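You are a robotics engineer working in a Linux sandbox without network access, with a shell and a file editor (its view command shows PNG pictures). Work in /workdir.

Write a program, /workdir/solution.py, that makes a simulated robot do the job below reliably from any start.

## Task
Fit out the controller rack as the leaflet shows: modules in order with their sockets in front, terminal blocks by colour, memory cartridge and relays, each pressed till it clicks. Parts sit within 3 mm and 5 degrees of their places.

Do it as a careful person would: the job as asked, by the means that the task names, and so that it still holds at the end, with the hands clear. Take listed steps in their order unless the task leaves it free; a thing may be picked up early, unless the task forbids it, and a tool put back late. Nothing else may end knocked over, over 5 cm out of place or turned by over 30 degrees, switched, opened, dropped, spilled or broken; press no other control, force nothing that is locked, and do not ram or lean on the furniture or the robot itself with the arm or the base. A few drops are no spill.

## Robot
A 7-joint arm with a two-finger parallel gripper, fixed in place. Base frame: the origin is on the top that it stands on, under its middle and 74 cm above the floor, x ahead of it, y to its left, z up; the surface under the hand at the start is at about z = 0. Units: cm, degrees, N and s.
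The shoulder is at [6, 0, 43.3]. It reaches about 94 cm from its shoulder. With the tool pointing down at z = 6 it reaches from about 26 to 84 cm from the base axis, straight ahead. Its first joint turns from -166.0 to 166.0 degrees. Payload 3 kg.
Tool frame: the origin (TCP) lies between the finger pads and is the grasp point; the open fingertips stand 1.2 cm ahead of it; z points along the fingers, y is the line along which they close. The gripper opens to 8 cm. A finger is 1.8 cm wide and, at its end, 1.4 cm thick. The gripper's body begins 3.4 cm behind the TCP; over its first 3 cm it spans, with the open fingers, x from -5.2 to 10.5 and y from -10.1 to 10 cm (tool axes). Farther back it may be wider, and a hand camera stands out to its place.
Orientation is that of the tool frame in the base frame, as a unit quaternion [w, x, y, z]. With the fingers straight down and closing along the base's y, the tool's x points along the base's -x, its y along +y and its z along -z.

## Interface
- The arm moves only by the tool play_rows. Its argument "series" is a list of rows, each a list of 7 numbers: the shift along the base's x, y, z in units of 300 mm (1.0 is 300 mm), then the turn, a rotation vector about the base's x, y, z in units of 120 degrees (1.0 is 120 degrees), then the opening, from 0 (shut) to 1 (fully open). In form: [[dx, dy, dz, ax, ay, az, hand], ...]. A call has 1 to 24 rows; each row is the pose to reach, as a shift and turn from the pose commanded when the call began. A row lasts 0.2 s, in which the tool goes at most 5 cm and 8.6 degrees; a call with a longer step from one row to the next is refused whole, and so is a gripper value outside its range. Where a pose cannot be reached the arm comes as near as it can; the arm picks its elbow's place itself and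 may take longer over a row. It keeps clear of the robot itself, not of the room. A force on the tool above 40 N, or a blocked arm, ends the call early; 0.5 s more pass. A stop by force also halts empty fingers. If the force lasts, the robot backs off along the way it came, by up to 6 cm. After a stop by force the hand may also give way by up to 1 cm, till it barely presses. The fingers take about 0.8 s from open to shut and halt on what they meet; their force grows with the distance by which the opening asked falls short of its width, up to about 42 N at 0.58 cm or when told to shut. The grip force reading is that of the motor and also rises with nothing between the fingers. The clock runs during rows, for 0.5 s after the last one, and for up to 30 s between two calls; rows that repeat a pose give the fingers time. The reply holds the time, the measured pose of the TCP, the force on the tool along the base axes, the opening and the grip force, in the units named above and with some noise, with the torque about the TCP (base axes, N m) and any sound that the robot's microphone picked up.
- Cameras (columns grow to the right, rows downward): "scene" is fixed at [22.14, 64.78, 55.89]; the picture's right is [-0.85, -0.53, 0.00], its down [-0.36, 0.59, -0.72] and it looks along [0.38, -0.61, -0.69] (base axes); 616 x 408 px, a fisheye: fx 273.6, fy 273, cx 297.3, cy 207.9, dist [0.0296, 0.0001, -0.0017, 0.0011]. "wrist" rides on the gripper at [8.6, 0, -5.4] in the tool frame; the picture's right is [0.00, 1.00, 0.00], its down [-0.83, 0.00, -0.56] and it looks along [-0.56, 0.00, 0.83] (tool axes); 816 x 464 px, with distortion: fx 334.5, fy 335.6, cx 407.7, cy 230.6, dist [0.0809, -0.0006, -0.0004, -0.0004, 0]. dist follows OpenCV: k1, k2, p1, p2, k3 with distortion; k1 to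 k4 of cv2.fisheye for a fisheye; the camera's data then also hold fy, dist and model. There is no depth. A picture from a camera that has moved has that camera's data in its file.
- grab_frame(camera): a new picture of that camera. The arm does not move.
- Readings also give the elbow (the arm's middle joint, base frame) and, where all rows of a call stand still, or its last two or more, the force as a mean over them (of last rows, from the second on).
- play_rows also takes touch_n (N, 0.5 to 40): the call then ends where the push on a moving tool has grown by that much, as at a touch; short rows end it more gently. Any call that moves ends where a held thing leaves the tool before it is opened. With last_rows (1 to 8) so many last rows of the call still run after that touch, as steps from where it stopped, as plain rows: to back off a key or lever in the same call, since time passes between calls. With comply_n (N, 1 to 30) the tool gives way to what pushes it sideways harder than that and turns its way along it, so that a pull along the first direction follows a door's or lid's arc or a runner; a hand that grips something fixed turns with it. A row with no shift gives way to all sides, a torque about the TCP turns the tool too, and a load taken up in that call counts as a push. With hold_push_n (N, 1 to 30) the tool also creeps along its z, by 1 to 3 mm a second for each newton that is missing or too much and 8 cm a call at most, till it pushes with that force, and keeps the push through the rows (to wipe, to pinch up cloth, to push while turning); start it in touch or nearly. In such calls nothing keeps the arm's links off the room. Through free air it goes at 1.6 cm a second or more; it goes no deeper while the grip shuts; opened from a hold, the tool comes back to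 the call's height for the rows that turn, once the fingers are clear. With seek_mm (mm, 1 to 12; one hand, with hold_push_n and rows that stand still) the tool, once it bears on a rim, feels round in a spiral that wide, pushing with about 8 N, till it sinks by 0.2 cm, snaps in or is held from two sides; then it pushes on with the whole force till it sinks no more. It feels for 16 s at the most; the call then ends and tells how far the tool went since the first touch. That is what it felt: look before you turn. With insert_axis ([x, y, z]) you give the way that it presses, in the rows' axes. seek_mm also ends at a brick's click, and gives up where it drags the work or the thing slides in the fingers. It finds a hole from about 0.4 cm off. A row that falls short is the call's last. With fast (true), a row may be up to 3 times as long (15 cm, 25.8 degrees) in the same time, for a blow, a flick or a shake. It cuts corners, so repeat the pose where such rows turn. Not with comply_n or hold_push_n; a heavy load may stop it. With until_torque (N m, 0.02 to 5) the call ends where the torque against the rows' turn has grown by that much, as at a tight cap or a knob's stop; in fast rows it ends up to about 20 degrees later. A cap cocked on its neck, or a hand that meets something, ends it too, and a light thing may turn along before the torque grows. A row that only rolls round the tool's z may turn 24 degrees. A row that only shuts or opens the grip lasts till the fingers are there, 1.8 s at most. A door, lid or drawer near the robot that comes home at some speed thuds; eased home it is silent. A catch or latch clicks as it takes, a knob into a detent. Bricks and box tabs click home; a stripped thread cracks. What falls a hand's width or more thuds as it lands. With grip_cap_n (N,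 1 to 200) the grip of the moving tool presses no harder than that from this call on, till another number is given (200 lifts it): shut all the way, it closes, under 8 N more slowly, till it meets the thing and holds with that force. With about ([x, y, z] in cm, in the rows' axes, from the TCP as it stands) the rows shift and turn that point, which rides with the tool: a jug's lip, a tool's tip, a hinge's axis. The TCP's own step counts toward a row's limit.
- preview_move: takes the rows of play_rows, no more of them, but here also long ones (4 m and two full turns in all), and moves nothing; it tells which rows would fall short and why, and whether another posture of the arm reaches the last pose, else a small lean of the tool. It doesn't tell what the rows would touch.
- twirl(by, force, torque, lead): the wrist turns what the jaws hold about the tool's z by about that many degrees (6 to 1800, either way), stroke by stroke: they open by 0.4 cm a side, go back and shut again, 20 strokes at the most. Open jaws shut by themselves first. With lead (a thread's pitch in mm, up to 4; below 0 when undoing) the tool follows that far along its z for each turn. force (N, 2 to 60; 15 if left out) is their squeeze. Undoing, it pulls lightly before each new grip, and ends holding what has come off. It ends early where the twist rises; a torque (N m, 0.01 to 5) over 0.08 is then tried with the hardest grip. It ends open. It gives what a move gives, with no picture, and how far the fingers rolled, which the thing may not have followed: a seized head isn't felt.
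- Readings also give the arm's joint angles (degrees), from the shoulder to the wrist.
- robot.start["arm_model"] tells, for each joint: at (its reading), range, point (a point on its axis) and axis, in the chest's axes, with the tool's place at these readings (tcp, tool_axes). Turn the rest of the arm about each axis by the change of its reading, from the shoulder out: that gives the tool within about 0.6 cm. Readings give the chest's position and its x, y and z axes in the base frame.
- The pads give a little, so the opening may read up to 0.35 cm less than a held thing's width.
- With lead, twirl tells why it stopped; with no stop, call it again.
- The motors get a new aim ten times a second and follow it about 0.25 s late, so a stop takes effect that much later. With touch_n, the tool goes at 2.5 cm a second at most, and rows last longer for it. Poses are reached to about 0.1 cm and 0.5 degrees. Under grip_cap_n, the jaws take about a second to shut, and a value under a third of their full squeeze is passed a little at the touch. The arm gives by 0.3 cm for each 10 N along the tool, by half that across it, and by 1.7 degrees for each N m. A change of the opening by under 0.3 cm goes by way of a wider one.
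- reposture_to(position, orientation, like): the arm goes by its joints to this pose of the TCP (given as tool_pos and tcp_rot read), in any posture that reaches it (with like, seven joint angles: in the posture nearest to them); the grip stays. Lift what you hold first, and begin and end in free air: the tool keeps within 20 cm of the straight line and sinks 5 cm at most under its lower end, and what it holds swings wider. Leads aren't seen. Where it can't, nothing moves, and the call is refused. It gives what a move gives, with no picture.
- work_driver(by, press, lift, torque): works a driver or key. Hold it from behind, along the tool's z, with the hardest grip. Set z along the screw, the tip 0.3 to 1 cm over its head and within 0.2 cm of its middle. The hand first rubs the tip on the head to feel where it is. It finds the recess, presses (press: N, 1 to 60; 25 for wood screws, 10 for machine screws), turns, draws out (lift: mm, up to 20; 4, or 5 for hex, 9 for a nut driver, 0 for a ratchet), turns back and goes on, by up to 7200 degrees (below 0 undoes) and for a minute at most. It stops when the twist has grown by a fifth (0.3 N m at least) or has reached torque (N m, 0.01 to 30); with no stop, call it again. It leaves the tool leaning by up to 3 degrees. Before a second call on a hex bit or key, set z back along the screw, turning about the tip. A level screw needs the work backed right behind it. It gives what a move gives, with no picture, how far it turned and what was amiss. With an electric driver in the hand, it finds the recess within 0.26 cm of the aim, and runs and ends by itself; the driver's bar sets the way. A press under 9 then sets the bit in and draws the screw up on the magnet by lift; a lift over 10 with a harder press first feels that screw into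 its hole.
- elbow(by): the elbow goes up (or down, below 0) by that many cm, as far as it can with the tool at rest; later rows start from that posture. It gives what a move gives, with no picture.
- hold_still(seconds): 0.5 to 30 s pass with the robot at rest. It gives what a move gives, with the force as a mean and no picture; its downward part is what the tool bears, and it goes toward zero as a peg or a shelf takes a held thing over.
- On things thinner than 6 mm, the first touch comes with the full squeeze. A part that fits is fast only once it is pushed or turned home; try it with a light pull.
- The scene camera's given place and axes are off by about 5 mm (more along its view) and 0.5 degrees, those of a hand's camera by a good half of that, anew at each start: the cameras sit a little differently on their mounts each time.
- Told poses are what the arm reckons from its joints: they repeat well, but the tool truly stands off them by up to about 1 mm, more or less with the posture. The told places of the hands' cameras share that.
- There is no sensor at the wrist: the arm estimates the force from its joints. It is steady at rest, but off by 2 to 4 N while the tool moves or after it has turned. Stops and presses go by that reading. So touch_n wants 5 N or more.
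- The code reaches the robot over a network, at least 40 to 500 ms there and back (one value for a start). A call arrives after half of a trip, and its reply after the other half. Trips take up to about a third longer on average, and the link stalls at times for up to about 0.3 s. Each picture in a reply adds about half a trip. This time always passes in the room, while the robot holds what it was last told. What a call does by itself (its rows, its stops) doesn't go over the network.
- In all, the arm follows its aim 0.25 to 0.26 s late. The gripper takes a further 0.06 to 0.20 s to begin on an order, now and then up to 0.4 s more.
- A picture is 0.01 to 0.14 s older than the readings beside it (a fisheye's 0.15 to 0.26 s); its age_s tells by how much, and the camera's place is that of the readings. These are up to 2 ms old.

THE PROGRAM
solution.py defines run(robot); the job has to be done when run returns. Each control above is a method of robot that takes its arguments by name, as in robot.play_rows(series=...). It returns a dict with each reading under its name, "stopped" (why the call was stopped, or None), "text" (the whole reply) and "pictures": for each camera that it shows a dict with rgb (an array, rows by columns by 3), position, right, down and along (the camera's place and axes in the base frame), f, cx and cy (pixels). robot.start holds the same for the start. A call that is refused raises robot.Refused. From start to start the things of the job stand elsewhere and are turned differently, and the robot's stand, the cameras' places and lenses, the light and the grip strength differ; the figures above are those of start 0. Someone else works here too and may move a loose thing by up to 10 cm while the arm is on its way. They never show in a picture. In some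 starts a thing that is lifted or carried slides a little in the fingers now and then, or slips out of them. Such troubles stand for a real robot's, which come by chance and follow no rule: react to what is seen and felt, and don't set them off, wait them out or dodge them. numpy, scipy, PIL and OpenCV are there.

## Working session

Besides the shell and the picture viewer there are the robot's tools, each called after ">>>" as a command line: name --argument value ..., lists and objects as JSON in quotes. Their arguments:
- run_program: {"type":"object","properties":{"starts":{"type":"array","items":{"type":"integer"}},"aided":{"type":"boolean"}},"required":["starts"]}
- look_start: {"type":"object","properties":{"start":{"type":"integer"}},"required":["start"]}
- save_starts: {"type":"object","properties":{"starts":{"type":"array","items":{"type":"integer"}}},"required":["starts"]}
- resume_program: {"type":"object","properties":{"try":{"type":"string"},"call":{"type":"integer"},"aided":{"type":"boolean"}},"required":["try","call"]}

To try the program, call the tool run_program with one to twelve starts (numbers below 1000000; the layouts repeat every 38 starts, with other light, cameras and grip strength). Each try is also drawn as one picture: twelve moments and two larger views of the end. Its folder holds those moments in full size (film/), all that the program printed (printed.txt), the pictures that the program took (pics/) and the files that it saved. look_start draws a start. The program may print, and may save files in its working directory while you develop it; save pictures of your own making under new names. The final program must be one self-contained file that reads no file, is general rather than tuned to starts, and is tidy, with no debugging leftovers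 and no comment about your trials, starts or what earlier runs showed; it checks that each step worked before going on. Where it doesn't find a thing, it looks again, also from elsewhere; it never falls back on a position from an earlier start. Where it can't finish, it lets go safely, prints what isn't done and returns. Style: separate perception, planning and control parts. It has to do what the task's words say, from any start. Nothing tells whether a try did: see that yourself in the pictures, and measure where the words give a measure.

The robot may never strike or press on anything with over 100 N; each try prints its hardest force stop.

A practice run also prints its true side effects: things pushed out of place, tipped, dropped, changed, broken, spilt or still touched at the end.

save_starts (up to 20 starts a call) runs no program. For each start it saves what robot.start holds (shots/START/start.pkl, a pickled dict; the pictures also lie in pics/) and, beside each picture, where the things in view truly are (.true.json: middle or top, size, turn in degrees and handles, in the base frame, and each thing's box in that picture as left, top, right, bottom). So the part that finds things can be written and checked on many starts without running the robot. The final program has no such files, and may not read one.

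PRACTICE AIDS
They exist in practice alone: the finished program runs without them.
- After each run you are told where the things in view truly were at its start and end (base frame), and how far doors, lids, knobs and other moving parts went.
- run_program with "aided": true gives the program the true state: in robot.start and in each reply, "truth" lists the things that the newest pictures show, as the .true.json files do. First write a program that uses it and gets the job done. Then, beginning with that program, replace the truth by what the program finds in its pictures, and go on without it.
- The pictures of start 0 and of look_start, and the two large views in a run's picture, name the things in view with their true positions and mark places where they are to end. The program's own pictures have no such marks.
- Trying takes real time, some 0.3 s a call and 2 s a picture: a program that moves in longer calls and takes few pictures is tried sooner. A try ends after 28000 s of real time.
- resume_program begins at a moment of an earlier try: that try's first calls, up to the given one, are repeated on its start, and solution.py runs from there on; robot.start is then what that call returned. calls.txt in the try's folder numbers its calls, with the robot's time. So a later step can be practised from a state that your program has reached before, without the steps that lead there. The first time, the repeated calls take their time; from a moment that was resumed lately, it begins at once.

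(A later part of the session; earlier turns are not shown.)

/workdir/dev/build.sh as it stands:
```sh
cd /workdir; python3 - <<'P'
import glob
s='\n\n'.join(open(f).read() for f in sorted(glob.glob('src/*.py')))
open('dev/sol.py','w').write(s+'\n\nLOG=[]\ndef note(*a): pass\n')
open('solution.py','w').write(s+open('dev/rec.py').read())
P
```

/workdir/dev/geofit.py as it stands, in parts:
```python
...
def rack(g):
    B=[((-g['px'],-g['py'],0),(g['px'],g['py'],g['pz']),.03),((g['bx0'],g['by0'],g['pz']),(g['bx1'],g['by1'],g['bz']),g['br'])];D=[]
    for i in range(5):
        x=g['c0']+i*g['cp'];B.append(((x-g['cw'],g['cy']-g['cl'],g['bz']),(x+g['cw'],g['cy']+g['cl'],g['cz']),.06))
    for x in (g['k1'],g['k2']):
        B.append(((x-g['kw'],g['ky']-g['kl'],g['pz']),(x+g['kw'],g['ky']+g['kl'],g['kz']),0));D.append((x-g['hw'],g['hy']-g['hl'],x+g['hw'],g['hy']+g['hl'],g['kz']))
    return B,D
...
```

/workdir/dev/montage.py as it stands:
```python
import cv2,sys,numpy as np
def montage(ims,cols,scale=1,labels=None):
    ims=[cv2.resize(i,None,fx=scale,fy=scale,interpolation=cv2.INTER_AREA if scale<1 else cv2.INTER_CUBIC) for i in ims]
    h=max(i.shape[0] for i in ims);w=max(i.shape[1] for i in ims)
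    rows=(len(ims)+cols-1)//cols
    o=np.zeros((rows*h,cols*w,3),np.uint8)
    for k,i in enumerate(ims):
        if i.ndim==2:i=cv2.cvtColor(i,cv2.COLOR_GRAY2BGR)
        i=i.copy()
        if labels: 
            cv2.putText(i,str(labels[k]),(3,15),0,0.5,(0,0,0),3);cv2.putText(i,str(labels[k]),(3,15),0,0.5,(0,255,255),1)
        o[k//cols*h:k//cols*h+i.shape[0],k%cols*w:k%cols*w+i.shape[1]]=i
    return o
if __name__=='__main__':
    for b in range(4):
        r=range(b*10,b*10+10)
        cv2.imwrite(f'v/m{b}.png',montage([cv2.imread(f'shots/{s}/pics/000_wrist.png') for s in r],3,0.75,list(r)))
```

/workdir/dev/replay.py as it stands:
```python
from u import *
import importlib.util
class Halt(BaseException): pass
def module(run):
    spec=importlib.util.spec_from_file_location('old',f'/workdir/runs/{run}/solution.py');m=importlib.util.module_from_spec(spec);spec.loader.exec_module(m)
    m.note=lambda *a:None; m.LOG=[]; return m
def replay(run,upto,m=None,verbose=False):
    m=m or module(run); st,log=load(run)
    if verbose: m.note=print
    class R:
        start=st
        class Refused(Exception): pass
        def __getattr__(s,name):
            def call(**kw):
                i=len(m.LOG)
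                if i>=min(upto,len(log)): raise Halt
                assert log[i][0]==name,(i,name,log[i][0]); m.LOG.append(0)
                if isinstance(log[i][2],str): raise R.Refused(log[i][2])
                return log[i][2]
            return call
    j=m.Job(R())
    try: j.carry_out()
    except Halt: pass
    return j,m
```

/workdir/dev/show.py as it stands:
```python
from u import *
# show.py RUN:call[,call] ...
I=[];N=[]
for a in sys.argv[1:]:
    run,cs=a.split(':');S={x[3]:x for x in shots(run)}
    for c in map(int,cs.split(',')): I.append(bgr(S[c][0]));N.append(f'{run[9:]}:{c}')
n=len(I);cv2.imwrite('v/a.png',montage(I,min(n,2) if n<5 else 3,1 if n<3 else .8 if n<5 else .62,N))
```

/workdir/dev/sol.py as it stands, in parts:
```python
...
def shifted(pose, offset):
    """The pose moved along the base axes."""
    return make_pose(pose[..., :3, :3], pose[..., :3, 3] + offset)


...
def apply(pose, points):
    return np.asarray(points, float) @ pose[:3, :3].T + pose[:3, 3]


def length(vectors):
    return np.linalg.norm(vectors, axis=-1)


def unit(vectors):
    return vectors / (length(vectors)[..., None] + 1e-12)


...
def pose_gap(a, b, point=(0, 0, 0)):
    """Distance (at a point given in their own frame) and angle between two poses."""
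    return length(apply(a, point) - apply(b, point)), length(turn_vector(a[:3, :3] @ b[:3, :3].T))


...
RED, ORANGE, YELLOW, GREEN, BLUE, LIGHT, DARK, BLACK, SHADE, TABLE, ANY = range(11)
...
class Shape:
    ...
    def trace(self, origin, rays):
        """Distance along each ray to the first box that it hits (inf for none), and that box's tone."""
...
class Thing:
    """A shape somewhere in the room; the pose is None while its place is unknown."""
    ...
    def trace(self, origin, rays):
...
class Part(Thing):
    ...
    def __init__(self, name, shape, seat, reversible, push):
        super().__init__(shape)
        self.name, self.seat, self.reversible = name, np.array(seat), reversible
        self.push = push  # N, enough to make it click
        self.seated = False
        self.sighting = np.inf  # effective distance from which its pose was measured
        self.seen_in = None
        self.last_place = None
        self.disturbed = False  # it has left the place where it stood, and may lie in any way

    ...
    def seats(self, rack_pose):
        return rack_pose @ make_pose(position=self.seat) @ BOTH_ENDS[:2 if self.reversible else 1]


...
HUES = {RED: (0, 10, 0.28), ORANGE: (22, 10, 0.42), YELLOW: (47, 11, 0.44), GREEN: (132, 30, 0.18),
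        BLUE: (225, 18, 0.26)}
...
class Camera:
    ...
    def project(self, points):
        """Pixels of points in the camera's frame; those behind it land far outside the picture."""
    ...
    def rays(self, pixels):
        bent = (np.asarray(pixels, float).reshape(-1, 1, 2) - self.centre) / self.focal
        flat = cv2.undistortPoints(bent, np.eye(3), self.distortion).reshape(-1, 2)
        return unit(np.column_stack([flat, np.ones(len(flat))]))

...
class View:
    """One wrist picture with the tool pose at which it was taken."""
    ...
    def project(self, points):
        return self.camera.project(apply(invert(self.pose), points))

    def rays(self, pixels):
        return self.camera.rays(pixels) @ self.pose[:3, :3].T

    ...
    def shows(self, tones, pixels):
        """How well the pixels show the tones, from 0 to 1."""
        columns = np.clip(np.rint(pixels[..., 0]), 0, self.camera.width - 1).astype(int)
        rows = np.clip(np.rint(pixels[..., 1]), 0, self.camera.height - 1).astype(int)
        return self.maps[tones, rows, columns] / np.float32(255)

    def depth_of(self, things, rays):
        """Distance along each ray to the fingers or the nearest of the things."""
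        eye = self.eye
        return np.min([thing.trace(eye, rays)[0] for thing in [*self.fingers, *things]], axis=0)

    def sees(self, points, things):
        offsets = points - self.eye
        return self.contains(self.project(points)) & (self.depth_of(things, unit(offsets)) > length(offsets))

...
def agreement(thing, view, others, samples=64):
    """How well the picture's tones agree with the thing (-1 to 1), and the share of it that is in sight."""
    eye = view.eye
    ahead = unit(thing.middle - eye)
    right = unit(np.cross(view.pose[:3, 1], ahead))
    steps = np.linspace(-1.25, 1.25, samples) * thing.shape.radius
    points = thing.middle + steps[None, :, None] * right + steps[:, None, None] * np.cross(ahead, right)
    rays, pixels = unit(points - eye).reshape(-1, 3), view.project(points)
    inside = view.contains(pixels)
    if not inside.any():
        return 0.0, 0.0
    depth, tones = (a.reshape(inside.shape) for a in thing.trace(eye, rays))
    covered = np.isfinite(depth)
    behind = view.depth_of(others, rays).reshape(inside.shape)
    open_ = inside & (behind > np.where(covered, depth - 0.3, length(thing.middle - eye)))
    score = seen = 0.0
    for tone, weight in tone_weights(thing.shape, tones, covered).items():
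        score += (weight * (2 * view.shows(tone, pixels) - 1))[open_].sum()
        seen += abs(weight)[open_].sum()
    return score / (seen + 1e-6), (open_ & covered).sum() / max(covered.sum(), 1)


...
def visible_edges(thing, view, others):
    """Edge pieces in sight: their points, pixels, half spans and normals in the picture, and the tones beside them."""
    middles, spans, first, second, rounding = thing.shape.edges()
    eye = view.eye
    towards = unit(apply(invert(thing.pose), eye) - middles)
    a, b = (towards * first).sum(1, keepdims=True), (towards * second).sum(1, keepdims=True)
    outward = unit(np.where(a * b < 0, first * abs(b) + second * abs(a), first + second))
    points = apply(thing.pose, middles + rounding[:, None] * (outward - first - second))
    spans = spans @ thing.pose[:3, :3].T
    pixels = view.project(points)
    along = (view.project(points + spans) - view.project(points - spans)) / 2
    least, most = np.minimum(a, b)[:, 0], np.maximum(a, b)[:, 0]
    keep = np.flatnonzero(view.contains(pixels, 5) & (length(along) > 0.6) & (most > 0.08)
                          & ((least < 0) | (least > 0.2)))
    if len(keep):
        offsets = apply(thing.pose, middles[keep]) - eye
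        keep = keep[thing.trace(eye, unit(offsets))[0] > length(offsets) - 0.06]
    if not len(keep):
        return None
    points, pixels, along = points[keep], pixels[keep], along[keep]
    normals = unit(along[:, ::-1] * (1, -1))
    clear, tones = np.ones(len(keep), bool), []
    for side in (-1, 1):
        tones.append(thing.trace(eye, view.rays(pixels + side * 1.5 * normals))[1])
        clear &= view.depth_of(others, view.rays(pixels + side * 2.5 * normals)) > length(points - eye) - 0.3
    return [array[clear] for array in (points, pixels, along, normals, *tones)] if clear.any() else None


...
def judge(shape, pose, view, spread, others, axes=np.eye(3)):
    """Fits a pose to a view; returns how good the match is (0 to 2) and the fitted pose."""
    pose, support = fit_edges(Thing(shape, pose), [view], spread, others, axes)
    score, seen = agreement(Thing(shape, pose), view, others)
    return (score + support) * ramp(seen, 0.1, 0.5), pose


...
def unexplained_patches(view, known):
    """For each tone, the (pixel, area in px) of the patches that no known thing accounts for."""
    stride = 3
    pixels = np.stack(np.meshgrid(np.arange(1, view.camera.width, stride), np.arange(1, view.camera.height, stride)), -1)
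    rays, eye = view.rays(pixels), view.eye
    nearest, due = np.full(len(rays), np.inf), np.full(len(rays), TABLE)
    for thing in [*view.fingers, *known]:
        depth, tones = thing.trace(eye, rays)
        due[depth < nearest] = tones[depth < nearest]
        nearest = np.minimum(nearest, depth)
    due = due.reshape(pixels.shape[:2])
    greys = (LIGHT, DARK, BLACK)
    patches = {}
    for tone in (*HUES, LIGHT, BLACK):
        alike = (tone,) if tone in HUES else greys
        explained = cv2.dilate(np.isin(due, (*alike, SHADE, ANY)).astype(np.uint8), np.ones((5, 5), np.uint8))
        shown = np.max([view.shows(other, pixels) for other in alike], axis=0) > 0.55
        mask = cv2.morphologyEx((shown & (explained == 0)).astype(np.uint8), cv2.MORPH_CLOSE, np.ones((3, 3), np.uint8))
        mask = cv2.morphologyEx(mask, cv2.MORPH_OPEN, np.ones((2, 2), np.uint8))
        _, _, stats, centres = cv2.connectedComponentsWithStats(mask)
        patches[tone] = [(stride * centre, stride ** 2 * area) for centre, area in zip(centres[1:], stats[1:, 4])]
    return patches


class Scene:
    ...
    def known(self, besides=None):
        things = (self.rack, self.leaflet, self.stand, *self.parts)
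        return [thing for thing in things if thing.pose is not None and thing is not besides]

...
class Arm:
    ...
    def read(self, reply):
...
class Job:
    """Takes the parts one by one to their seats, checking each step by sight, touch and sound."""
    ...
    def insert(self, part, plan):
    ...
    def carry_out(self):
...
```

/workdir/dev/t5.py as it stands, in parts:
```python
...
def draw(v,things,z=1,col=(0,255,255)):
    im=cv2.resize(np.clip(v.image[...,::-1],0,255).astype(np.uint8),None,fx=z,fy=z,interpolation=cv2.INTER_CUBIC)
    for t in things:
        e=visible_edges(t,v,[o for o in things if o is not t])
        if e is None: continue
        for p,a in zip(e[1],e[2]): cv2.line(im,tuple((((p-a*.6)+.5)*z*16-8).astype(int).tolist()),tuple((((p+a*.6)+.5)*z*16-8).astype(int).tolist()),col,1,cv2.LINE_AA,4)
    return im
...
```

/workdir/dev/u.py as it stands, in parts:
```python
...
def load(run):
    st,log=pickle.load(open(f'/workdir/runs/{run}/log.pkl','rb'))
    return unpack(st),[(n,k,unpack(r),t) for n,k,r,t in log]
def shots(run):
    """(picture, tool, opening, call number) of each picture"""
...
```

```bash
cd /workdir && grep -n -B12 -A6 "MISSED" runs/018_start51/debug.txt | cut -c1-170 | head -90; grep -n -B14 -A3 "heard: pop" runs/011_start27/debug.txt | cut -c1-170; cat dev/t5.py
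```

```text
115-   grip 1.43 1.50 [ 0.02 -0.03 -0.02] [-0.5  0.1  0.5]
116-deliver blue terminal block 1.1 True [22.42 53.55 11.59] [ 73.  35.  -0. 123.  -0.  23. -17.]
117-DROP at [22.41 53.55 11.65]
118-swing short [22.42 53.55 11.59] [22.43 53.54 15.62]
119-SLIPPED blue terminal block [22.43 53.54 15.62] 0.0
120-look 183 [11.14 53.39 18.96]
121-record blue terminal block 1.28 47 [21.6  53.59  8.87] [-0.  0. 97.]
122-plan blue terminal block 1.3 True [0.  0.  2.4] [0. 1. 0.] [ 0.  0. -1.] 2.5 [ 74.  29.  -0. 125.   0.  26. -23.]
123-look 187 [21.63 53.58 15.64]
124-record blue terminal block 1.18 42 [22.33 52.87  8.57] [76. 59. 81.]
125-plan blue terminal block 24.3 False [0.   0.95 1.26] [-0.  0. -1.] [ 0. -1.  0.] 3.5 [ 74.  27.  -1. 137.  -0.   1. -16.]
126-   grip 1.43 2.53 [ 0.03 -0.03 -0.02] [-0.6 -1.  -0.6]
127:MISSED blue terminal block [ 0.03 -0.04 -0.03]
128-plan blue terminal block 24.6 False [0.04 0.95 1.26] [0. 0. 1.] [-0.14 -0.99  0.  ] 3.5 [  74.   28.   -1.  131.   -8.   14. -189.]
129-look 195 [21.84 52.11 15.04]
130-record blue terminal block 1.17 37 [22.25 54.53  9.57] [ 123. -118.   57.]
131-plan blue terminal block 31.4 False [0.19 0.   0.77] [0. 1. 0.] [-0.64  0.    0.77] 2.5 [122.  39. -36. 135.  29.  -2. -35.]
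132-look 200 [20.02 53.12 15.02]
133-record blue terminal block 1.15 40 [22.09 52.82  9.09] [-124. -118.   26.]
--
139-record blue terminal block 1.22 35 [21.32 53.63  8.84] [-127. -128.    0.]
140-plan blue terminal block 33.5 False [0.19 0.   0.47] [0. 1. 0.] [-0.64  0.    0.77] 2.5 [  78.   56.   -0.   74.   -8.   89. -190.]
141-look 212 [21.31 57.46 13.89]
142-record blue terminal block 1.15 61 [22.03 56.38  8.95] [  2.   3. -88.]
143-plan blue terminal block 1.8 True [-0.04  0.    2.4 ] [0. 1. 0.] [ 0.14  0.   -0.99] 2.5 [  74.   34.   -0.  114.   -1.   36. -196.]
144-look 215 [22.06 56.81 15.61]
145-record blue terminal block 1.15 47 [22.1  55.51  9.14] [ 98.  36. 105.]
146-plan blue terminal block 23.4 False [0.94 0.08 1.26] [0. 0. 1.] [-0.96 -0.28  0.  ] 3.5 [  78.   47.   -0.   89.   -9.   69. -185.]
147-look 219 [21.75 58.53 14.87]
148-record blue terminal block 1.14 43 [22.23 56.14  9.47] [-116.  -92.  -34.]
149-plan blue terminal block 26.1 False [0.25 0.   1.13] [0. 1. 0.] [-0.82  0.    0.57] 2.5 [  72.   42.    0.   98.    4.   58. -189.]
150-   grip 0.0 1.50 [-0.04 -0.   -0.  ] [ 0.9 -0.4  1.2]
151:MISSED blue terminal block [-0.04 -0.01 -0.01]
152-plan blue terminal block 26.9 False [0.99 0.   1.13] [-0. -1. -0.] [-0.82  0.    0.57] 2.5 [72. 42.  0. 97.  4. 59. -9.]
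153-look 227 [23.3  58.33 15.43]
154-record blue terminal block 1.16 44 [22.31 53.59  8.51] [ 72. -72. -66.]
155-plan blue terminal block 12.4 True [0.   0.82 2.32] [1. 0. 0.] [ 0.   -0.57 -0.82] 3.7 [ 96.  41.  -2. 116. -73.  62. -28.]
156-look 231 [16.39 53.53 12.08]
157-record blue terminal block 1.25 32 [20.72 53.51  8.64] [-74.  63. -81.]
158-plan blue terminal block 13.7 True [ 0.   -1.21  2.23] [1. 0. 0.] [ 0.    0.86 -0.52] 3.7 [  65.   40.    1.  103.   24.   60. -125.]
159-look 235 [24.27 54.62 14.7 ]
160-record blue terminal block 1.25 28 [23.67 53.78  9.08] [ 86. -38.  33.]
161-plan blue terminal block 23.6 False [0.92 0.12 1.26] [0. 0. 1.] [-0.91 -0.41  0.  ] 3.5 [  64.   34.    2.  115.   29.   41. -136.]
162-   grip 0.0 2.53 [ 0.01  0.02 -0.03] [ 0.3 -0.3  0. ]
163:MISSED blue terminal block [ 0.01  0.02 -0.04]
164-plan blue terminal block 23.8 False [0.92 0.12 1.26] [-0.  0. -1.] [-0.91 -0.41  0.  ] 3.5 [ 64.  34.   2. 115.  29.  41.  44.]
165-look 243 [26.19 53.48 15.04]
166-record blue terminal block 1.07 54 [22.03 53.61  8.72] [-55. -80.  54.]
167-plan blue terminal block 24.9 False [ 0.   -0.95  1.26] [ 0.  0. -1.] [0. 1. 0.] 3.5 [  60.   29.    7.  138.  -22.   -7. -183.]
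168-look 246 [21.81 51.43 14.84]
169-record blue terminal block 1.10 50 [22.22 54.09  8.76] [68. 54. 84.]
184-look 184 [28.54 53.24 29.53]
185-record input module 1.53 45 [ 8.97 43.35  1.6 ] [-97.  46.  97.]
186-plan input module 9.2 True [-1.07 -0.01  5.05] [0. 1. 0.] [ 0.57  0.   -0.82] 6.8100000000000005 [102.  57.  -1.  93. -23.  82. -15.]
187-look 188 [ 4.83 48.39  5.85]
188-plan input module 8.8 True [-1.07 -0.01  5.05] [0. 1. 0.] [ 0.57  0.   -0.82] 6.8100000000000005 [102.  57.  -1.  93. -23.  82. -15.]
189-   grip 5.77 5.81 [-0.01 -0.02 -0.02] [-2.8 -1.2  2.6]
190-deliver input module 5.9 True [24.07 54.61 13.84] [  75.   49.   -1.   88.   -9.   78. -191.]
191-look 195 [24.11 54.6  13.85]
192-  in hand 1.88 [-0.05 -0.02  0.1 ] [ 0.23 -0.21 -0.23]
193-record yellow terminal block 1.49 41 [11.73 27.13  1.26] [-0.  0. 64.]
194-  rack 0.86 [ 0.12 -0.03  0.03]
195-   [196 play_rows: row 14: touch]
196-   [197 play_rows: row 5: touch]
197-   down [0.04 0.05 1.3 ] [-0.3  1.6  0.7] 0
198:   [198 play_rows: heard: pop]
199-deliver input module 5.4 True [24.09 54.7  13.89] [  75.   49.   -1.   88.   -9.   78. -191.]
200-look 201 [24.09 54.71 13.9 ]
201-  slid? 0.20 0.26 2.92 27.89
from u import *
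from sol import *
def draw(v,things,z=1,col=(0,255,255)):
    im=cv2.resize(np.clip(v.image[...,::-1],0,255).astype(np.uint8),None,fx=z,fy=z,interpolation=cv2.INTER_CUBIC)
    for t in things:
        e=visible_edges(t,v,[o for o in things if o is not t])
        if e is None: continue
        for p,a in zip(e[1],e[2]): cv2.line(im,tuple((((p-a*.6)+.5)*z*16-8).astype(int).tolist()),tuple((((p+a*.6)+.5)*z*16-8).astype(int).tolist()),col,1,cv2.LINE_AA,4)
    return im
if __name__=='__main__':
  for s in (15,30,34):
    S=shots(f'008_start{s}'); cam=Camera(*S[0][:3]); V=[View(cam,*x[:3]) for x in S]
    r=find_rack(V[-5]); others=[Thing(ROBOT_STAND,np.eye(4))]; print(s,r[:3,3])
    for view in V:
        pose, s0 = fit_edges(Thing(RACK, r), [view], (0.45, 0.45, 0.2, 0, 0, 0.5), others)
        pose, support = fit_edges(Thing(RACK, pose), [view], (0.15, 0.15, 0.3, 0.6, 0.6, 0.4), others)
        f=find_rack(view)
        print('  ',pose[:3,3],turn_vector(pose[:3,:3]@r[:3,:3].T),'%.2f %.2f'%(s0,support),np.array(agreement(Thing(RACK, pose), view, others)),None if f is None else f[:2,3])
```

```bash
cd /workdir && python3 dev/show.py 018_start51:183,187,195,200,215,231,235,243 011_start27:195; sed -n 200,215p runs/011_start27/debug.txt | cut -c1-170; python3 - <<'E'
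import sys;sys.path.insert(0,'dev')
from u import *
st,log=load('011_start27')
for j in range(194,200): print(j+1,log[j][0],log[j][2]['text'][-300:].replace('\n',' | '))
E
```

```text
look 201 [24.09 54.71 13.9 ]
  slid? 0.20 0.26 2.92 27.89
  in hand 0.35 [-0.    0.01  0.  ] [ 0.04  0.01 -0.02]
  rack 0.15 [ 0.09 -0.    0.02]
   [202 play_rows: row 14: touch]
deliver input module 5.4 True [24.09 54.7  13.89] [  75.   49.   -1.   88.   -9.   78. -191.]
look 206 [24.06 54.69 13.9 ]
  slid? 0.23 0.29 2.91 27.73
  in hand 0.38 [-0.    0.01  0.  ] [ 0.03  0.01 -0.01]
  rack 0.19 [ 0.1  -0.01 -0.  ]
   [207 play_rows: row 14: touch]
deliver input module 11.0 False [ 6.1  54.09  7.29] [  90.   52.   -0.   93.   -0.   70. -180.]
look 212 [ 6.09 54.09  7.31]
  slid? 0.26 0.29 2.91 27.77
  in hand 0.41 [-0.    0.    0.01] [-0.02  0.01  0.01]
   [213 play_rows: row 7: touch]
195 grab_frame taken
196 play_rows  allow a turn about the tool's z of: [340.0, -30.0] | chest position: [-0.0, 0.0, 43.31] | chest axes: [[1.0, 0.0, 0.0], [0.0, 1.0, 0.0], [0.0, 0.0, 1.0]] | stopped in row 14: the force on the tool changed by as much as was asked; the commanded pose now lies on the row's line, as far along as the tool got
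197 play_rows s allow a turn about the tool's z of: [340.0, -30.0] | chest position: [-0.0, 0.0, 43.31] | chest axes: [[1.0, 0.0, 0.0], [0.0, 1.0, 0.0], [0.0, 0.0, 1.0]] | stopped in row 5: the force on the tool changed by as much as was asked; the commanded pose now lies on the row's line, as far along as the tool got
198 play_rows 9, 0.04] | opening: 5.8 | grasp_force: 30.6 | joint angles: [70.8, 47.6, 4.6, 88.3, -12.3, 78.6, -188.4] | elbow: [14.91, 27.5, 58.5] | joints allow a turn about the tool's z of: [340.0, -30.0] | chest position: [-0.0, 0.0, 43.31] | chest axes: [[1.0, 0.0, 0.0], [0.0, 1.0, -0.0001], [0.0, 0.0001, 1.0]] | heard: pop
199 reposture_to , 0.672, -0.21] | contact_force: [0.8, 1.8, -2.6] | wrist_torque: [-0.22, -0.01, -0.01] | opening: 5.8 | grasp_force: 30.5 | joint angles: [72.4, 48.9, 2.7, 87.4, -11.1, 78.0, -189.2] | elbow: [14.52, 28.0, 57.91] | chest position: [-0.0, 0.0, 43.31] | chest axes: [[1.0, 0.0, 0.0], [0.0, 1.0, 0.0], [0.0, 0.0, 1.0]]
200 hold_still  [1.1, 2.0, -3.6] | mean force: [1.26, 1.99, -3.25] | wrist_torque: [-0.33, 0.02, 0.04] | opening: 5.8 | grasp_force: 31.3 | joint angles: [72.4, 48.9, 2.7, 87.5, -11.1, 78.0, -189.1] | elbow: [14.52, 28.0, 57.91] | chest position: [-0.0, 0.0, 43.31] | chest axes: [[1.0, 0.0, 0.0], [0.0, 1.0, 0.0], [0.0, 0.0, 1.0]]
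```

View /workdir/v/a.png

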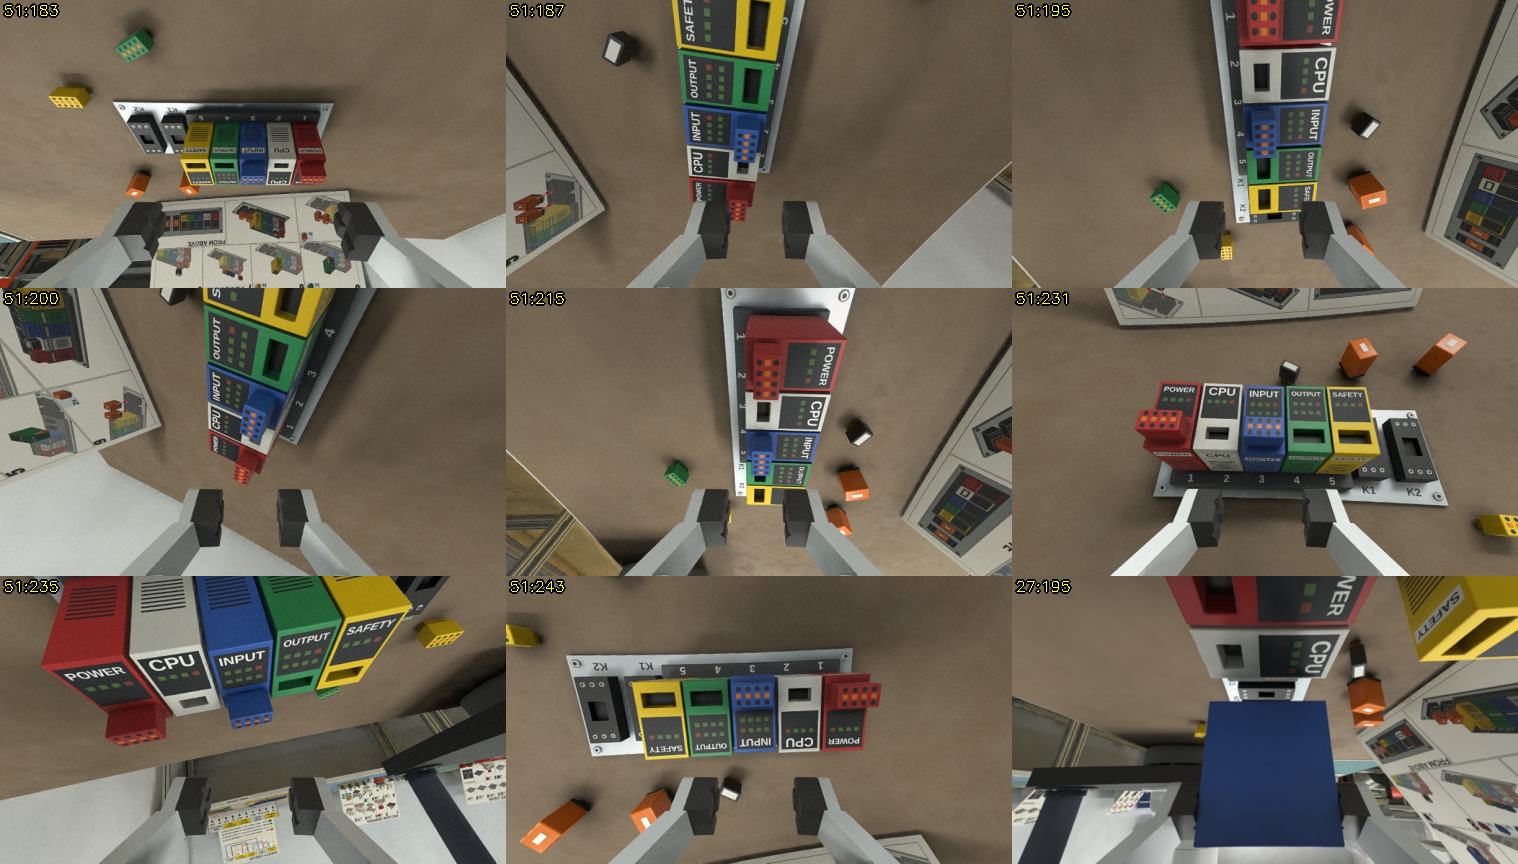

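```bash
cd /workdir && python3 dev/show.py 011_start27:195,201,206,212; ls runs/011_start27 runs/011_start27/film; grep -n "HAND = " -A3 runs/011_start27/solution.py
```

```text
runs/011_start27:
calls.txt
debug.txt
film
film.png
log.pkl
pics
printed.txt
solution.py

runs/011_start27/film:
00_0s.png
01_17s.png
02_38s.png
03_54s.png
04_72s.png
05_100s.png
06_136s.png
07_173s.png
08_208s.png
09_246s.png
10_314s.png
11_351s.png
263:HAND = Shape([box(1.9, 10.3, (-10.2, -3.3)), box(2.3, 7.5, (-10.2, -3.25)), box(3.2, 4.5, (-11, -7)),
264-              box(0.7, (4, 10.6), (-12, -7)), box((-5.3, -2), 1.7, (-10, -4.5)),
265-              box((7.4, 9.8), 1.7, (-8.5, -4.6)), box((2, 10.7), 1.7, (-10, -5.6)), box(4.7, (-9, 4.7), (-16, -10))])
266-FINGER = Shape([box(0.9, (0, 1.5), (-0.65, 1.2)), box(1.0, (0.6, 2.1), (-2.0, -0.65)),
```

View /workdir/v/a.png

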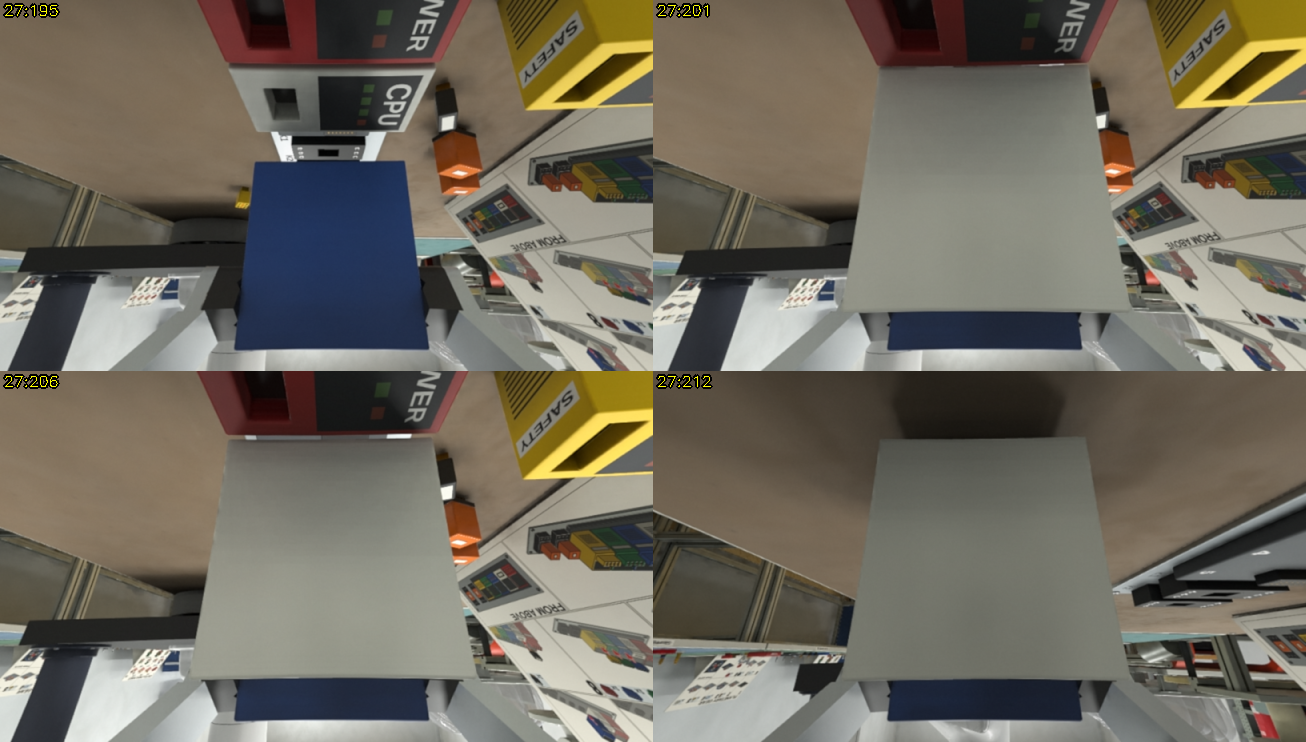

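```bash
cd /workdir && cp -r src dev/src_018 && python3 - <<'E'
import re
def sub(f,a,b):
    s=open(f).read(); assert s.count(a)==1,(f,a,s.count(a)); open(f,'w').write(s.replace(a,b))
P='src/b_perception.py'
sub(P,'''    def depth_of(self, things, rays):
        """Distance along each ray to the fingers or the nearest of the things."""
        eye = self.eye
        return np.min([thing.trace(eye, rays)[0] for thing in [*self.fingers, *things]], axis=0)
''','''    def trace(self, things, rays):
        """Distance along each ray to the fingers or the nearest of the things, and the tone that is due there."""
        eye, nearest, due = self.eye, np.full(len(rays), np.inf), np.full(len(rays), TABLE)
        for thing in [*self.fingers, *things]:
            depth, tones = thing.trace(eye, rays)
            due, nearest = np.where(depth < nearest, tones, due), np.minimum(nearest, depth)
        return nearest, due
''')
sub(P,'(self.depth_of(things, unit(offsets)) > length(offsets))','(self.trace(things, unit(offsets))[0] > length(offsets))')
sub(P,'''    behind = view.depth_of(others, rays).reshape(inside.shape)
''','''    behind, due = (a.reshape(inside.shape) for a in view.trace(others, rays))
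''')
sub(P,'''        score += (weight * (2 * view.shows(tone, pixels) - 1))[open_].sum()
        seen += abs(weight)[open_].sum()
''','''        telling = open_ & ((due != tone) | (tone not in HUES))
        score += (weight * (2 * view.shows(tone, pixels) - 1))[telling].sum()
        seen += 0.8 * abs(weight)[telling].sum() + 0.2 * abs(weight)[open_].sum()
''')
sub(P,'clear &= view.depth_of(others, view.rays(pixels + side * 2.5 * normals)) > length(points - eye) - 0.3','clear &= view.trace(others, view.rays(pixels + side * 2.5 * normals))[0] > length(points - eye) - 0.3')
sub(P,'''    rays, eye = view.rays(pixels), view.eye
    nearest, due = np.full(len(rays), np.inf), np.full(len(rays), TABLE)
    for thing in [*view.fingers, *known]:
        depth, tones = thing.trace(eye, rays)
        due[depth < nearest] = tones[depth < nearest]
        nearest = np.minimum(nearest, depth)
    due = due.reshape(pixels.shape[:2])
''','''    due = view.trace(known, view.rays(pixels))[1].reshape(pixels.shape[:2])
''')
E
sh dev/build.sh
cat > dev/t15.py <<'E'
# seat hypothesis: block present / absent
from replay import *
import sol
def port(j):
    """a job's state, as objects of the current build"""
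    class R: start=j.robot.start
    n=sol.Job(R); n.camera.__dict__.update(j.camera.__dict__)
    n.scene.rack.pose,n.scene.leaflet.pose,n.scene.bare=j.scene.rack.pose,j.scene.leaflet.pose,j.scene.bare
    for a,b in zip(n.scene.parts,j.scene.parts):
        for k in ('pose','seated','sighting','last_place','disturbed'): setattr(a,k,getattr(b,k,False))
    n.arm.joints=j.arm.joints
    return n
def state(run,upto):
    f=f'/workdir/dev/state_{run}_{upto}.pkl'
    if not os.path.exists(f):
        j,m=replay(run,upto)
        pickle.dump((j.camera.__dict__,j.scene.rack.pose,j.scene.leaflet.pose,j.scene.bare,[{k:getattr(b,k,False) for k in ('pose','seated','sighting','last_place','disturbed')} for b in j.scene.parts],j.arm.joints),open(f,'wb'))
    cam,r,l,bare,parts,q=pickle.load(open(f,'rb'))
    class R: start=load(run)[0]
    n=sol.Job(R); n.camera.__dict__.update(cam); n.scene.rack.pose,n.scene.leaflet.pose,n.scene.bare=r,l,bare; n.arm.joints=q
    for a,b in zip(n.scene.parts,parts): a.__dict__.update(b)
    return n
if __name__=='__main__':
    for a in sys.argv[1:]:
        run,c=a.split(':'); state(run,int(c))
E
(python3 dev/t15.py 018_start51:180 018_start45:376 & python3 dev/t15.py 018_start50:370 ; wait); ls dev/state*
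```

```text
Traceback (most recent call last):
  File "/workdir/dev/t15.py", line 25, in <module>
    run,c=a.split(':'); state(run,int(c))
                        ~~~~~^^^^^^^^^^^^
  File "/workdir/dev/t15.py", line 16, in state
    j,m=replay(run,upto)
        ~~~~~~^^^^^^^^^^
  File "/workdir/dev/replay.py", line 22, in replay
    try: j.carry_out()
         ~~~~~~~~~~~^^
  File "/workdir/runs/018_start51/solution.py", line 1760, in carry_out
    self.fit(part)
    ~~~~~~~~^^^^^^
  File "/workdir/runs/018_start51/solution.py", line 1735, in fit
    if not self.move(part, may_seat=True) or part.seated or self.arm.pops > pops:
           ~~~~~~~~~^^^^^^^^^^^^^^^^^^^^^
  File "/workdir/runs/018_start51/solution.py", line 1728, in move
    self.deliver(part, plan.seats)
    ~~~~~~~~~~~~^^^^^^^^^^^^^^^^^^
  File "/workdir/runs/018_start51/solution.py", line 1663, in deliver
    if self.travel(plan.place.hover, plan.place.posture):
       ~~~~~~~~~~~^^^^^^^^^^^^^^^^^^^^^^^^^^^^^^^^^^^^^^
  File "/workdir/runs/018_start51/solution.py", line 1476, in travel
    there = arm.swing(pose, joints)
  File "/workdir/runs/018_start51/solution.py", line 1386, in swing
    reply = self.robot.reposture_to(position=goal[:3, 3].tolist(), orientation=orientation.tolist(),
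  File "/workdir/dev/replay.py", line 17, in call
    assert log[i][0]==name,(i,name,log[i][0]); m.LOG.append(0)
           ^^^^^^^^^^^^^^^
AssertionError: (24, 'reposture_to', 'play_rows')
Traceback (most recent call last):
  File "/workdir/dev/t15.py", line 25, in <module>
    run,c=a.split(':'); state(run,int(c))
                        ~~~~~^^^^^^^^^^^^
  File "/workdir/dev/t15.py", line 16, in state
    j,m=replay(run,upto)
        ~~~~~~^^^^^^^^^^
  File "/workdir/dev/replay.py", line 22, in replay
    try: j.carry_out()
         ~~~~~~~~~~~^^
  File "/workdir/runs/018_start50/solution.py", line 1760, in carry_out
    self.fit(part)
    ~~~~~~~~^^^^^^
  File "/workdir/runs/018_start50/solution.py", line 1735, in fit
    if not self.move(part, may_seat=True) or part.seated or self.arm.pops > pops:
           ~~~~~~~~~^^^^^^^^^^^^^^^^^^^^^
  File "/workdir/runs/018_start50/solution.py", line 1728, in move
    self.deliver(part, plan.seats)
    ~~~~~~~~~~~~^^^^^^^^^^^^^^^^^^
  File "/workdir/runs/018_start50/solution.py", line 1663, in deliver
    if self.travel(plan.place.hover, plan.place.posture):
       ~~~~~~~~~~~^^^^^^^^^^^^^^^^^^^^^^^^^^^^^^^^^^^^^^
  File "/workdir/runs/018_start50/solution.py", line 1476, in travel
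    there = arm.swing(pose, joints)
  File "/workdir/runs/018_start50/solution.py", line 1386, in swing
    reply = self.robot.reposture_to(position=goal[:3, 3].tolist(), orientation=orientation.tolist(),
  File "/workdir/dev/replay.py", line 17, in call
    assert log[i][0]==name,(i,name,log[i][0]); m.LOG.append(0)
           ^^^^^^^^^^^^^^^
AssertionError: (23, 'reposture_to', 'play_rows')
ls: cannot access 'dev/state*': No such file or directory
```

```bash
cd /workdir && python3 - <<'E'
s=open('dev/replay.py').read()
s=s.replace('''    try: j.carry_out()
''','''    try:
        if hasattr(m,'_recorded_run'):
            m._recorded_run=lambda r:j.carry_out(); m.run(j.robot)
        else: j.carry_out()
''')
open('dev/replay.py','w').write(s)
E
(python3 dev/t15.py 018_start51:180 018_start50:370 & python3 dev/t15.py 018_start45:376 ; wait) 2>&1 | tail -5; ls dev/state*
```

```text
dev/state_018_start45_376.pkl
dev/state_018_start50_370.pkl
dev/state_018_start51_180.pkl
```

```bash
cd /workdir && cat > dev/t16.py <<'E'
from t15 import *
from sol import *
j=state('018_start51',180); sc=j.scene
for x in shots('018_start51'):
    if 180<x[3]<250:
        v=View(j.camera,*x[:3]);o=[]
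        for p in sc.parts:
            if p.reversible and not p.seated:
                seat=p.seats(sc.rack.pose)[0]; oth=sc.known(p)
                q,pose=judge(p.shape,shifted(seat,0.15*Z),v,(0.05,0.05,0.15,2,2,2),oth)
                a=agreement(Thing(p.shape,pose),v,oth)
                o.append('%s %.2f(%.2f,%.1f) %.2f/%.0f'%(p.name[:3],q,*a,*pose_gap(pose,seat)))
        print(x[3],' | '.join(o))
E
python3 dev/t16.py
```

```text
183 blu 1.40(0.65,1.0) 0.30/2 | gre 0.71(0.09,0.9) 0.14/1 | yel 0.73(0.15,1.0) 0.28/1 | mem 1.04(0.35,0.9) 0.29/1 | rel 0.16(-0.20,0.9) 0.34/1 | rel 0.26(-0.09,1.0) 0.39/0
187 blu 1.54(0.60,1.0) 0.05/1 | gre 0.46(-0.05,1.0) 0.35/5 | yel 0.14(-0.14,0.9) 0.05/3 | mem 0.44(0.03,1.0) 0.16/3 | rel 0.00(0.00,0.0) 0.15/0 | rel 0.00(0.00,0.0) 0.15/0
195 blu 1.48(0.55,1.0) 0.04/1 | gre 0.42(-0.11,1.0) 0.17/3 | yel 0.45(0.05,1.0) 0.10/3 | mem 0.35(0.15,1.0) 0.17/2 | rel 0.20(-0.01,0.2) 0.34/1 | rel -0.19(-0.28,0.9) 0.16/0
200 blu 1.58(0.67,1.0) 0.05/1 | gre 0.37(0.05,1.0) 0.33/2 | yel 0.24(-0.06,0.6) 0.11/1 | mem 0.19(-0.32,1.0) 0.39/1 | rel 0.00(0.00,0.0) 0.15/0 | rel 0.00(0.00,0.0) 0.15/0
204 blu 1.60(0.65,0.9) 0.04/1 | gre 0.73(0.26,0.9) 0.10/3 | yel 0.52(0.14,1.0) 0.41/1 | mem 0.23(-0.23,1.0) 0.42/2 | rel 0.00(0.00,0.0) 0.15/0 | rel 0.00(0.00,0.0) 0.15/0
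208 blu 1.54(0.62,1.0) 0.03/1 | gre 0.71(0.16,1.0) 0.07/2 | yel 0.55(0.16,1.0) 0.10/3 | mem 0.49(-0.02,1.0) 0.38/1 | rel 0.32(-0.07,0.6) 0.03/1 | rel 0.21(-0.07,1.0) 0.45/1
212 blu 1.55(0.67,0.8) 0.04/0 | gre 0.11(-0.28,0.9) 0.21/0 | yel 0.19(-0.28,0.9) 0.11/0 | mem 0.30(-0.15,0.5) 0.42/1 | rel 0.00(0.00,0.0) 0.15/0 | rel 0.00(1.00,0.0) 0.15/0
215 blu 1.48(0.56,1.0) 0.02/1 | gre 0.60(-0.03,1.0) 0.17/4 | yel 0.52(0.14,0.9) 0.04/2 | mem 0.62(0.19,1.0) 0.17/1 | rel 0.00(0.87,0.0) 0.15/0 | rel -0.04(-0.28,0.5) 0.13/0
219 blu 1.50(0.58,0.9) 0.04/1 | gre 0.30(-0.29,1.0) 0.28/1 | yel 0.41(-0.08,0.9) 0.18/0 | mem 0.10(-0.30,0.7) 0.42/1 | rel 0.00(0.00,0.0) 0.15/0 | rel 0.08(0.09,0.2) 0.11/1
227 blu 0.81(-0.10,1.0) 0.05/2 | gre 0.63(0.12,1.0) 0.16/6 | yel -0.00(-0.38,0.1) 0.24/0 | mem 0.61(0.29,1.0) 0.28/3 | rel 0.00(0.00,0.0) 0.15/0 | rel 0.00(0.00,0.0) 0.15/0
231 blu 0.97(0.27,1.0) 0.13/2 | gre 0.58(0.11,1.0) 0.34/5 | yel 0.46(0.08,1.0) 0.22/2 | mem 0.88(0.38,1.0) 0.06/4 | rel 0.23(-0.12,0.5) 0.03/1 | rel 0.15(-0.07,1.0) 0.46/1
235 blu 1.58(0.75,0.9) 0.17/2 | gre 0.44(0.14,0.9) 0.07/1 | yel 0.37(0.09,0.9) 0.06/1 | mem 0.01(-0.23,0.9) 0.07/0 | rel 0.16(0.01,0.3) 0.29/1 | rel -0.17(-0.31,0.7) 0.07/1
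243 blu 0.46(-0.20,1.0) 0.05/3 | gre 0.58(0.02,1.0) 0.25/1 | yel 0.33(-0.03,1.0) 0.08/1 | mem 0.74(0.23,1.0) 0.24/1 | rel -0.03(-0.30,0.6) 0.05/1 | rel 0.12(-0.08,1.0) 0.06/0
246 blu 0.56(0.10,1.0) 0.15/1 | gre 0.42(-0.07,1.0) 0.30/2 | yel 0.36(-0.07,1.0) 0.13/3 | mem 0.50(0.04,1.0) 0.05/5 | rel 0.37(0.00,0.3) 0.10/1 | rel 0.10(-0.13,0.8) 0.33/0
```

```bash
cd /workdir && cp dev/sol.py /tmp/sol_keep.py && for v in "open_" "open_ \& (covered | (due != tone) | (tone not in HUES))"; do cp /tmp/sol_keep.py dev/sol.py; sed -i "s/telling = open_ .*/telling = $v/" dev/sol.py; grep "telling =" dev/sol.py; python3 dev/t16.py | cut -c1-112; done; cp /tmp/sol_keep.py dev/sol.py
```

```text
        telling = open_
183 blu 1.35(0.59,1.0) 0.30/2 | gre 0.82(0.20,0.9) 0.14/1 | yel 0.79(0.20,1.0) 0.28/1 | mem 1.04(0.35,0.9) 0.29/
187 blu 1.33(0.38,1.0) 0.05/1 | gre 0.43(-0.08,1.0) 0.35/5 | yel 0.16(-0.12,0.9) 0.05/3 | mem 0.44(0.03,1.0) 0.1
195 blu 1.14(0.21,1.0) 0.04/1 | gre 0.42(-0.11,1.0) 0.17/3 | yel 0.52(0.12,1.0) 0.10/3 | mem 0.35(0.15,1.0) 0.17
200 blu 1.52(0.60,1.0) 0.05/1 | gre 0.29(-0.03,1.0) 0.33/2 | yel 0.19(-0.10,0.6) 0.11/1 | mem 0.19(-0.32,1.0) 0.
204 blu 1.56(0.62,0.9) 0.04/1 | gre 0.76(0.29,0.9) 0.10/3 | yel 0.53(0.16,1.0) 0.41/1 | mem 0.23(-0.23,1.0) 0.42
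208 blu 1.34(0.42,1.0) 0.03/1 | gre 0.65(0.11,1.0) 0.07/2 | yel 0.48(0.09,1.0) 0.10/3 | mem 0.49(-0.02,1.0) 0.38
212 blu 1.59(0.71,0.8) 0.04/0 | gre 0.08(-0.31,0.9) 0.21/0 | yel 0.16(-0.31,0.9) 0.11/0 | mem 0.30(-0.15,0.5) 0.
215 blu 1.37(0.45,1.0) 0.02/1 | gre 0.55(-0.08,1.0) 0.17/4 | yel 0.56(0.18,0.9) 0.04/2 | mem 0.62(0.19,1.0) 0.17
219 blu 1.48(0.57,0.9) 0.04/1 | gre 0.27(-0.31,1.0) 0.28/1 | yel 0.38(-0.11,0.9) 0.18/0 | mem 0.10(-0.30,0.7) 0.
227 blu 1.05(0.14,1.0) 0.05/2 | gre 0.61(0.09,1.0) 0.16/6 | yel -0.01(-0.47,0.1) 0.24/0 | mem 0.61(0.29,1.0) 0.2
231 blu 0.91(0.21,1.0) 0.13/2 | gre 0.49(0.01,1.0) 0.34/5 | yel 0.40(0.02,1.0) 0.22/2 | mem 0.88(0.38,1.0) 0.06/
235 blu 1.59(0.76,0.9) 0.17/2 | gre 0.50(0.20,0.9) 0.07/1 | yel 0.43(0.16,0.9) 0.06/1 | mem 0.01(-0.23,0.9) 0.07
243 blu 0.79(0.14,1.0) 0.05/3 | gre 0.56(0.00,1.0) 0.25/1 | yel 0.31(-0.05,1.0) 0.08/1 | mem 0.74(0.23,1.0) 0.24
246 blu 0.55(0.09,1.0) 0.15/1 | gre 0.53(0.04,1.0) 0.30/2 | yel 0.44(0.02,1.0) 0.13/3 | mem 0.50(0.04,1.0) 0.05/
        telling = open_ & (covered | (due != tone) | (tone not in HUES))
183 blu 1.46(0.70,1.0) 0.30/2 | gre 0.87(0.24,0.9) 0.14/1 | yel 0.86(0.27,1.0) 0.28/1 | mem 1.04(0.35,0.9) 0.29/
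187 blu 1.68(0.73,1.0) 0.05/1 | gre 0.67(0.16,1.0) 0.35/5 | yel 0.59(0.31,0.9) 0.05/3 | mem 0.44(0.03,1.0) 0.16/
195 blu 1.63(0.70,1.0) 0.04/1 | gre 0.54(0.01,1.0) 0.17/3 | yel 0.65(0.25,1.0) 0.10/3 | mem 0.35(0.15,1.0) 0.17/
200 blu 1.68(0.76,1.0) 0.05/1 | gre 0.50(0.18,1.0) 0.33/2 | yel 0.35(0.05,0.6) 0.11/1 | mem 0.19(-0.32,1.0) 0.39
204 blu 1.69(0.74,0.9) 0.04/1 | gre 0.87(0.40,0.9) 0.10/3 | yel 0.72(0.34,1.0) 0.41/1 | mem 0.23(-0.23,1.0) 0.42
208 blu 1.62(0.70,1.0) 0.03/1 | gre 0.81(0.26,1.0) 0.07/2 | yel 0.63(0.23,1.0) 0.10/3 | mem 0.49(-0.02,1.0) 0.38
212 blu 1.60(0.72,0.8) 0.04/0 | gre 0.03(-0.36,0.9) 0.21/0 | yel 0.12(-0.35,0.9) 0.11/0 | mem 0.30(-0.15,0.5) 0.
215 blu 1.61(0.69,1.0) 0.02/1 | gre 0.60(-0.03,1.0) 0.17/4 | yel 0.69(0.32,0.9) 0.04/2 | mem 0.62(0.19,1.0) 0.17
219 blu 1.61(0.69,0.9) 0.04/1 | gre 0.20(-0.38,1.0) 0.28/1 | yel 0.44(-0.05,0.9) 0.18/0 | mem 0.10(-0.30,0.7) 0.
227 blu 1.23(0.33,1.0) 0.05/2 | gre 0.90(0.38,1.0) 0.16/6 | yel 0.03(0.12,0.1) 0.24/0 | mem 0.61(0.29,1.0) 0.28/
231 blu 1.18(0.48,1.0) 0.13/2 | gre 0.69(0.21,1.0) 0.34/5 | yel 0.59(0.20,1.0) 0.22/2 | mem 0.88(0.38,1.0) 0.06/
235 blu 1.64(0.81,0.9) 0.17/2 | gre 0.54(0.24,0.9) 0.07/1 | yel 0.48(0.20,0.9) 0.06/1 | mem 0.01(-0.23,0.9) 0.07
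243 blu 0.96(0.30,1.0) 0.05/3 | gre 0.84(0.28,1.0) 0.25/1 | yel 0.56(0.20,1.0) 0.08/1 | mem 0.74(0.23,1.0) 0.24/
246 blu 0.75(0.29,1.0) 0.15/1 | gre 0.64(0.15,1.0) 0.30/2 | yel 0.58(0.16,1.0) 0.13/3 | mem 0.50(0.04,1.0) 0.05/
```

```bash
cd /workdir && cat > dev/t17.py <<'E'
from t15 import *
from t5 import *
j=state('018_start51',180); sc=j.scene;I=[]
p=sc.parts[6]
for x in shots('018_start51'):
    if x[3] in (227,231,243,246):
        v=View(j.camera,*x[:3]);seat=p.seats(sc.rack.pose)[0]
        c=v.project(apply(seat,p.shape.middle)).astype(int)
        a=draw(v,[Thing(p.shape,seat)],3);b=cv2.cvtColor(cv2.resize(v.maps[BLUE],None,fx=3,fy=3),cv2.COLOR_GRAY2BGR)
        cut=lambda m:m[3*c[1]-170:3*c[1]+170,3*c[0]-170:3*c[0]+170]
        I.append(np.vstack([cut(a),cut(b)]))
cv2.imwrite('v/a.png',np.hstack(I))
E
python3 dev/t17.py
```

```text
(no output)
```

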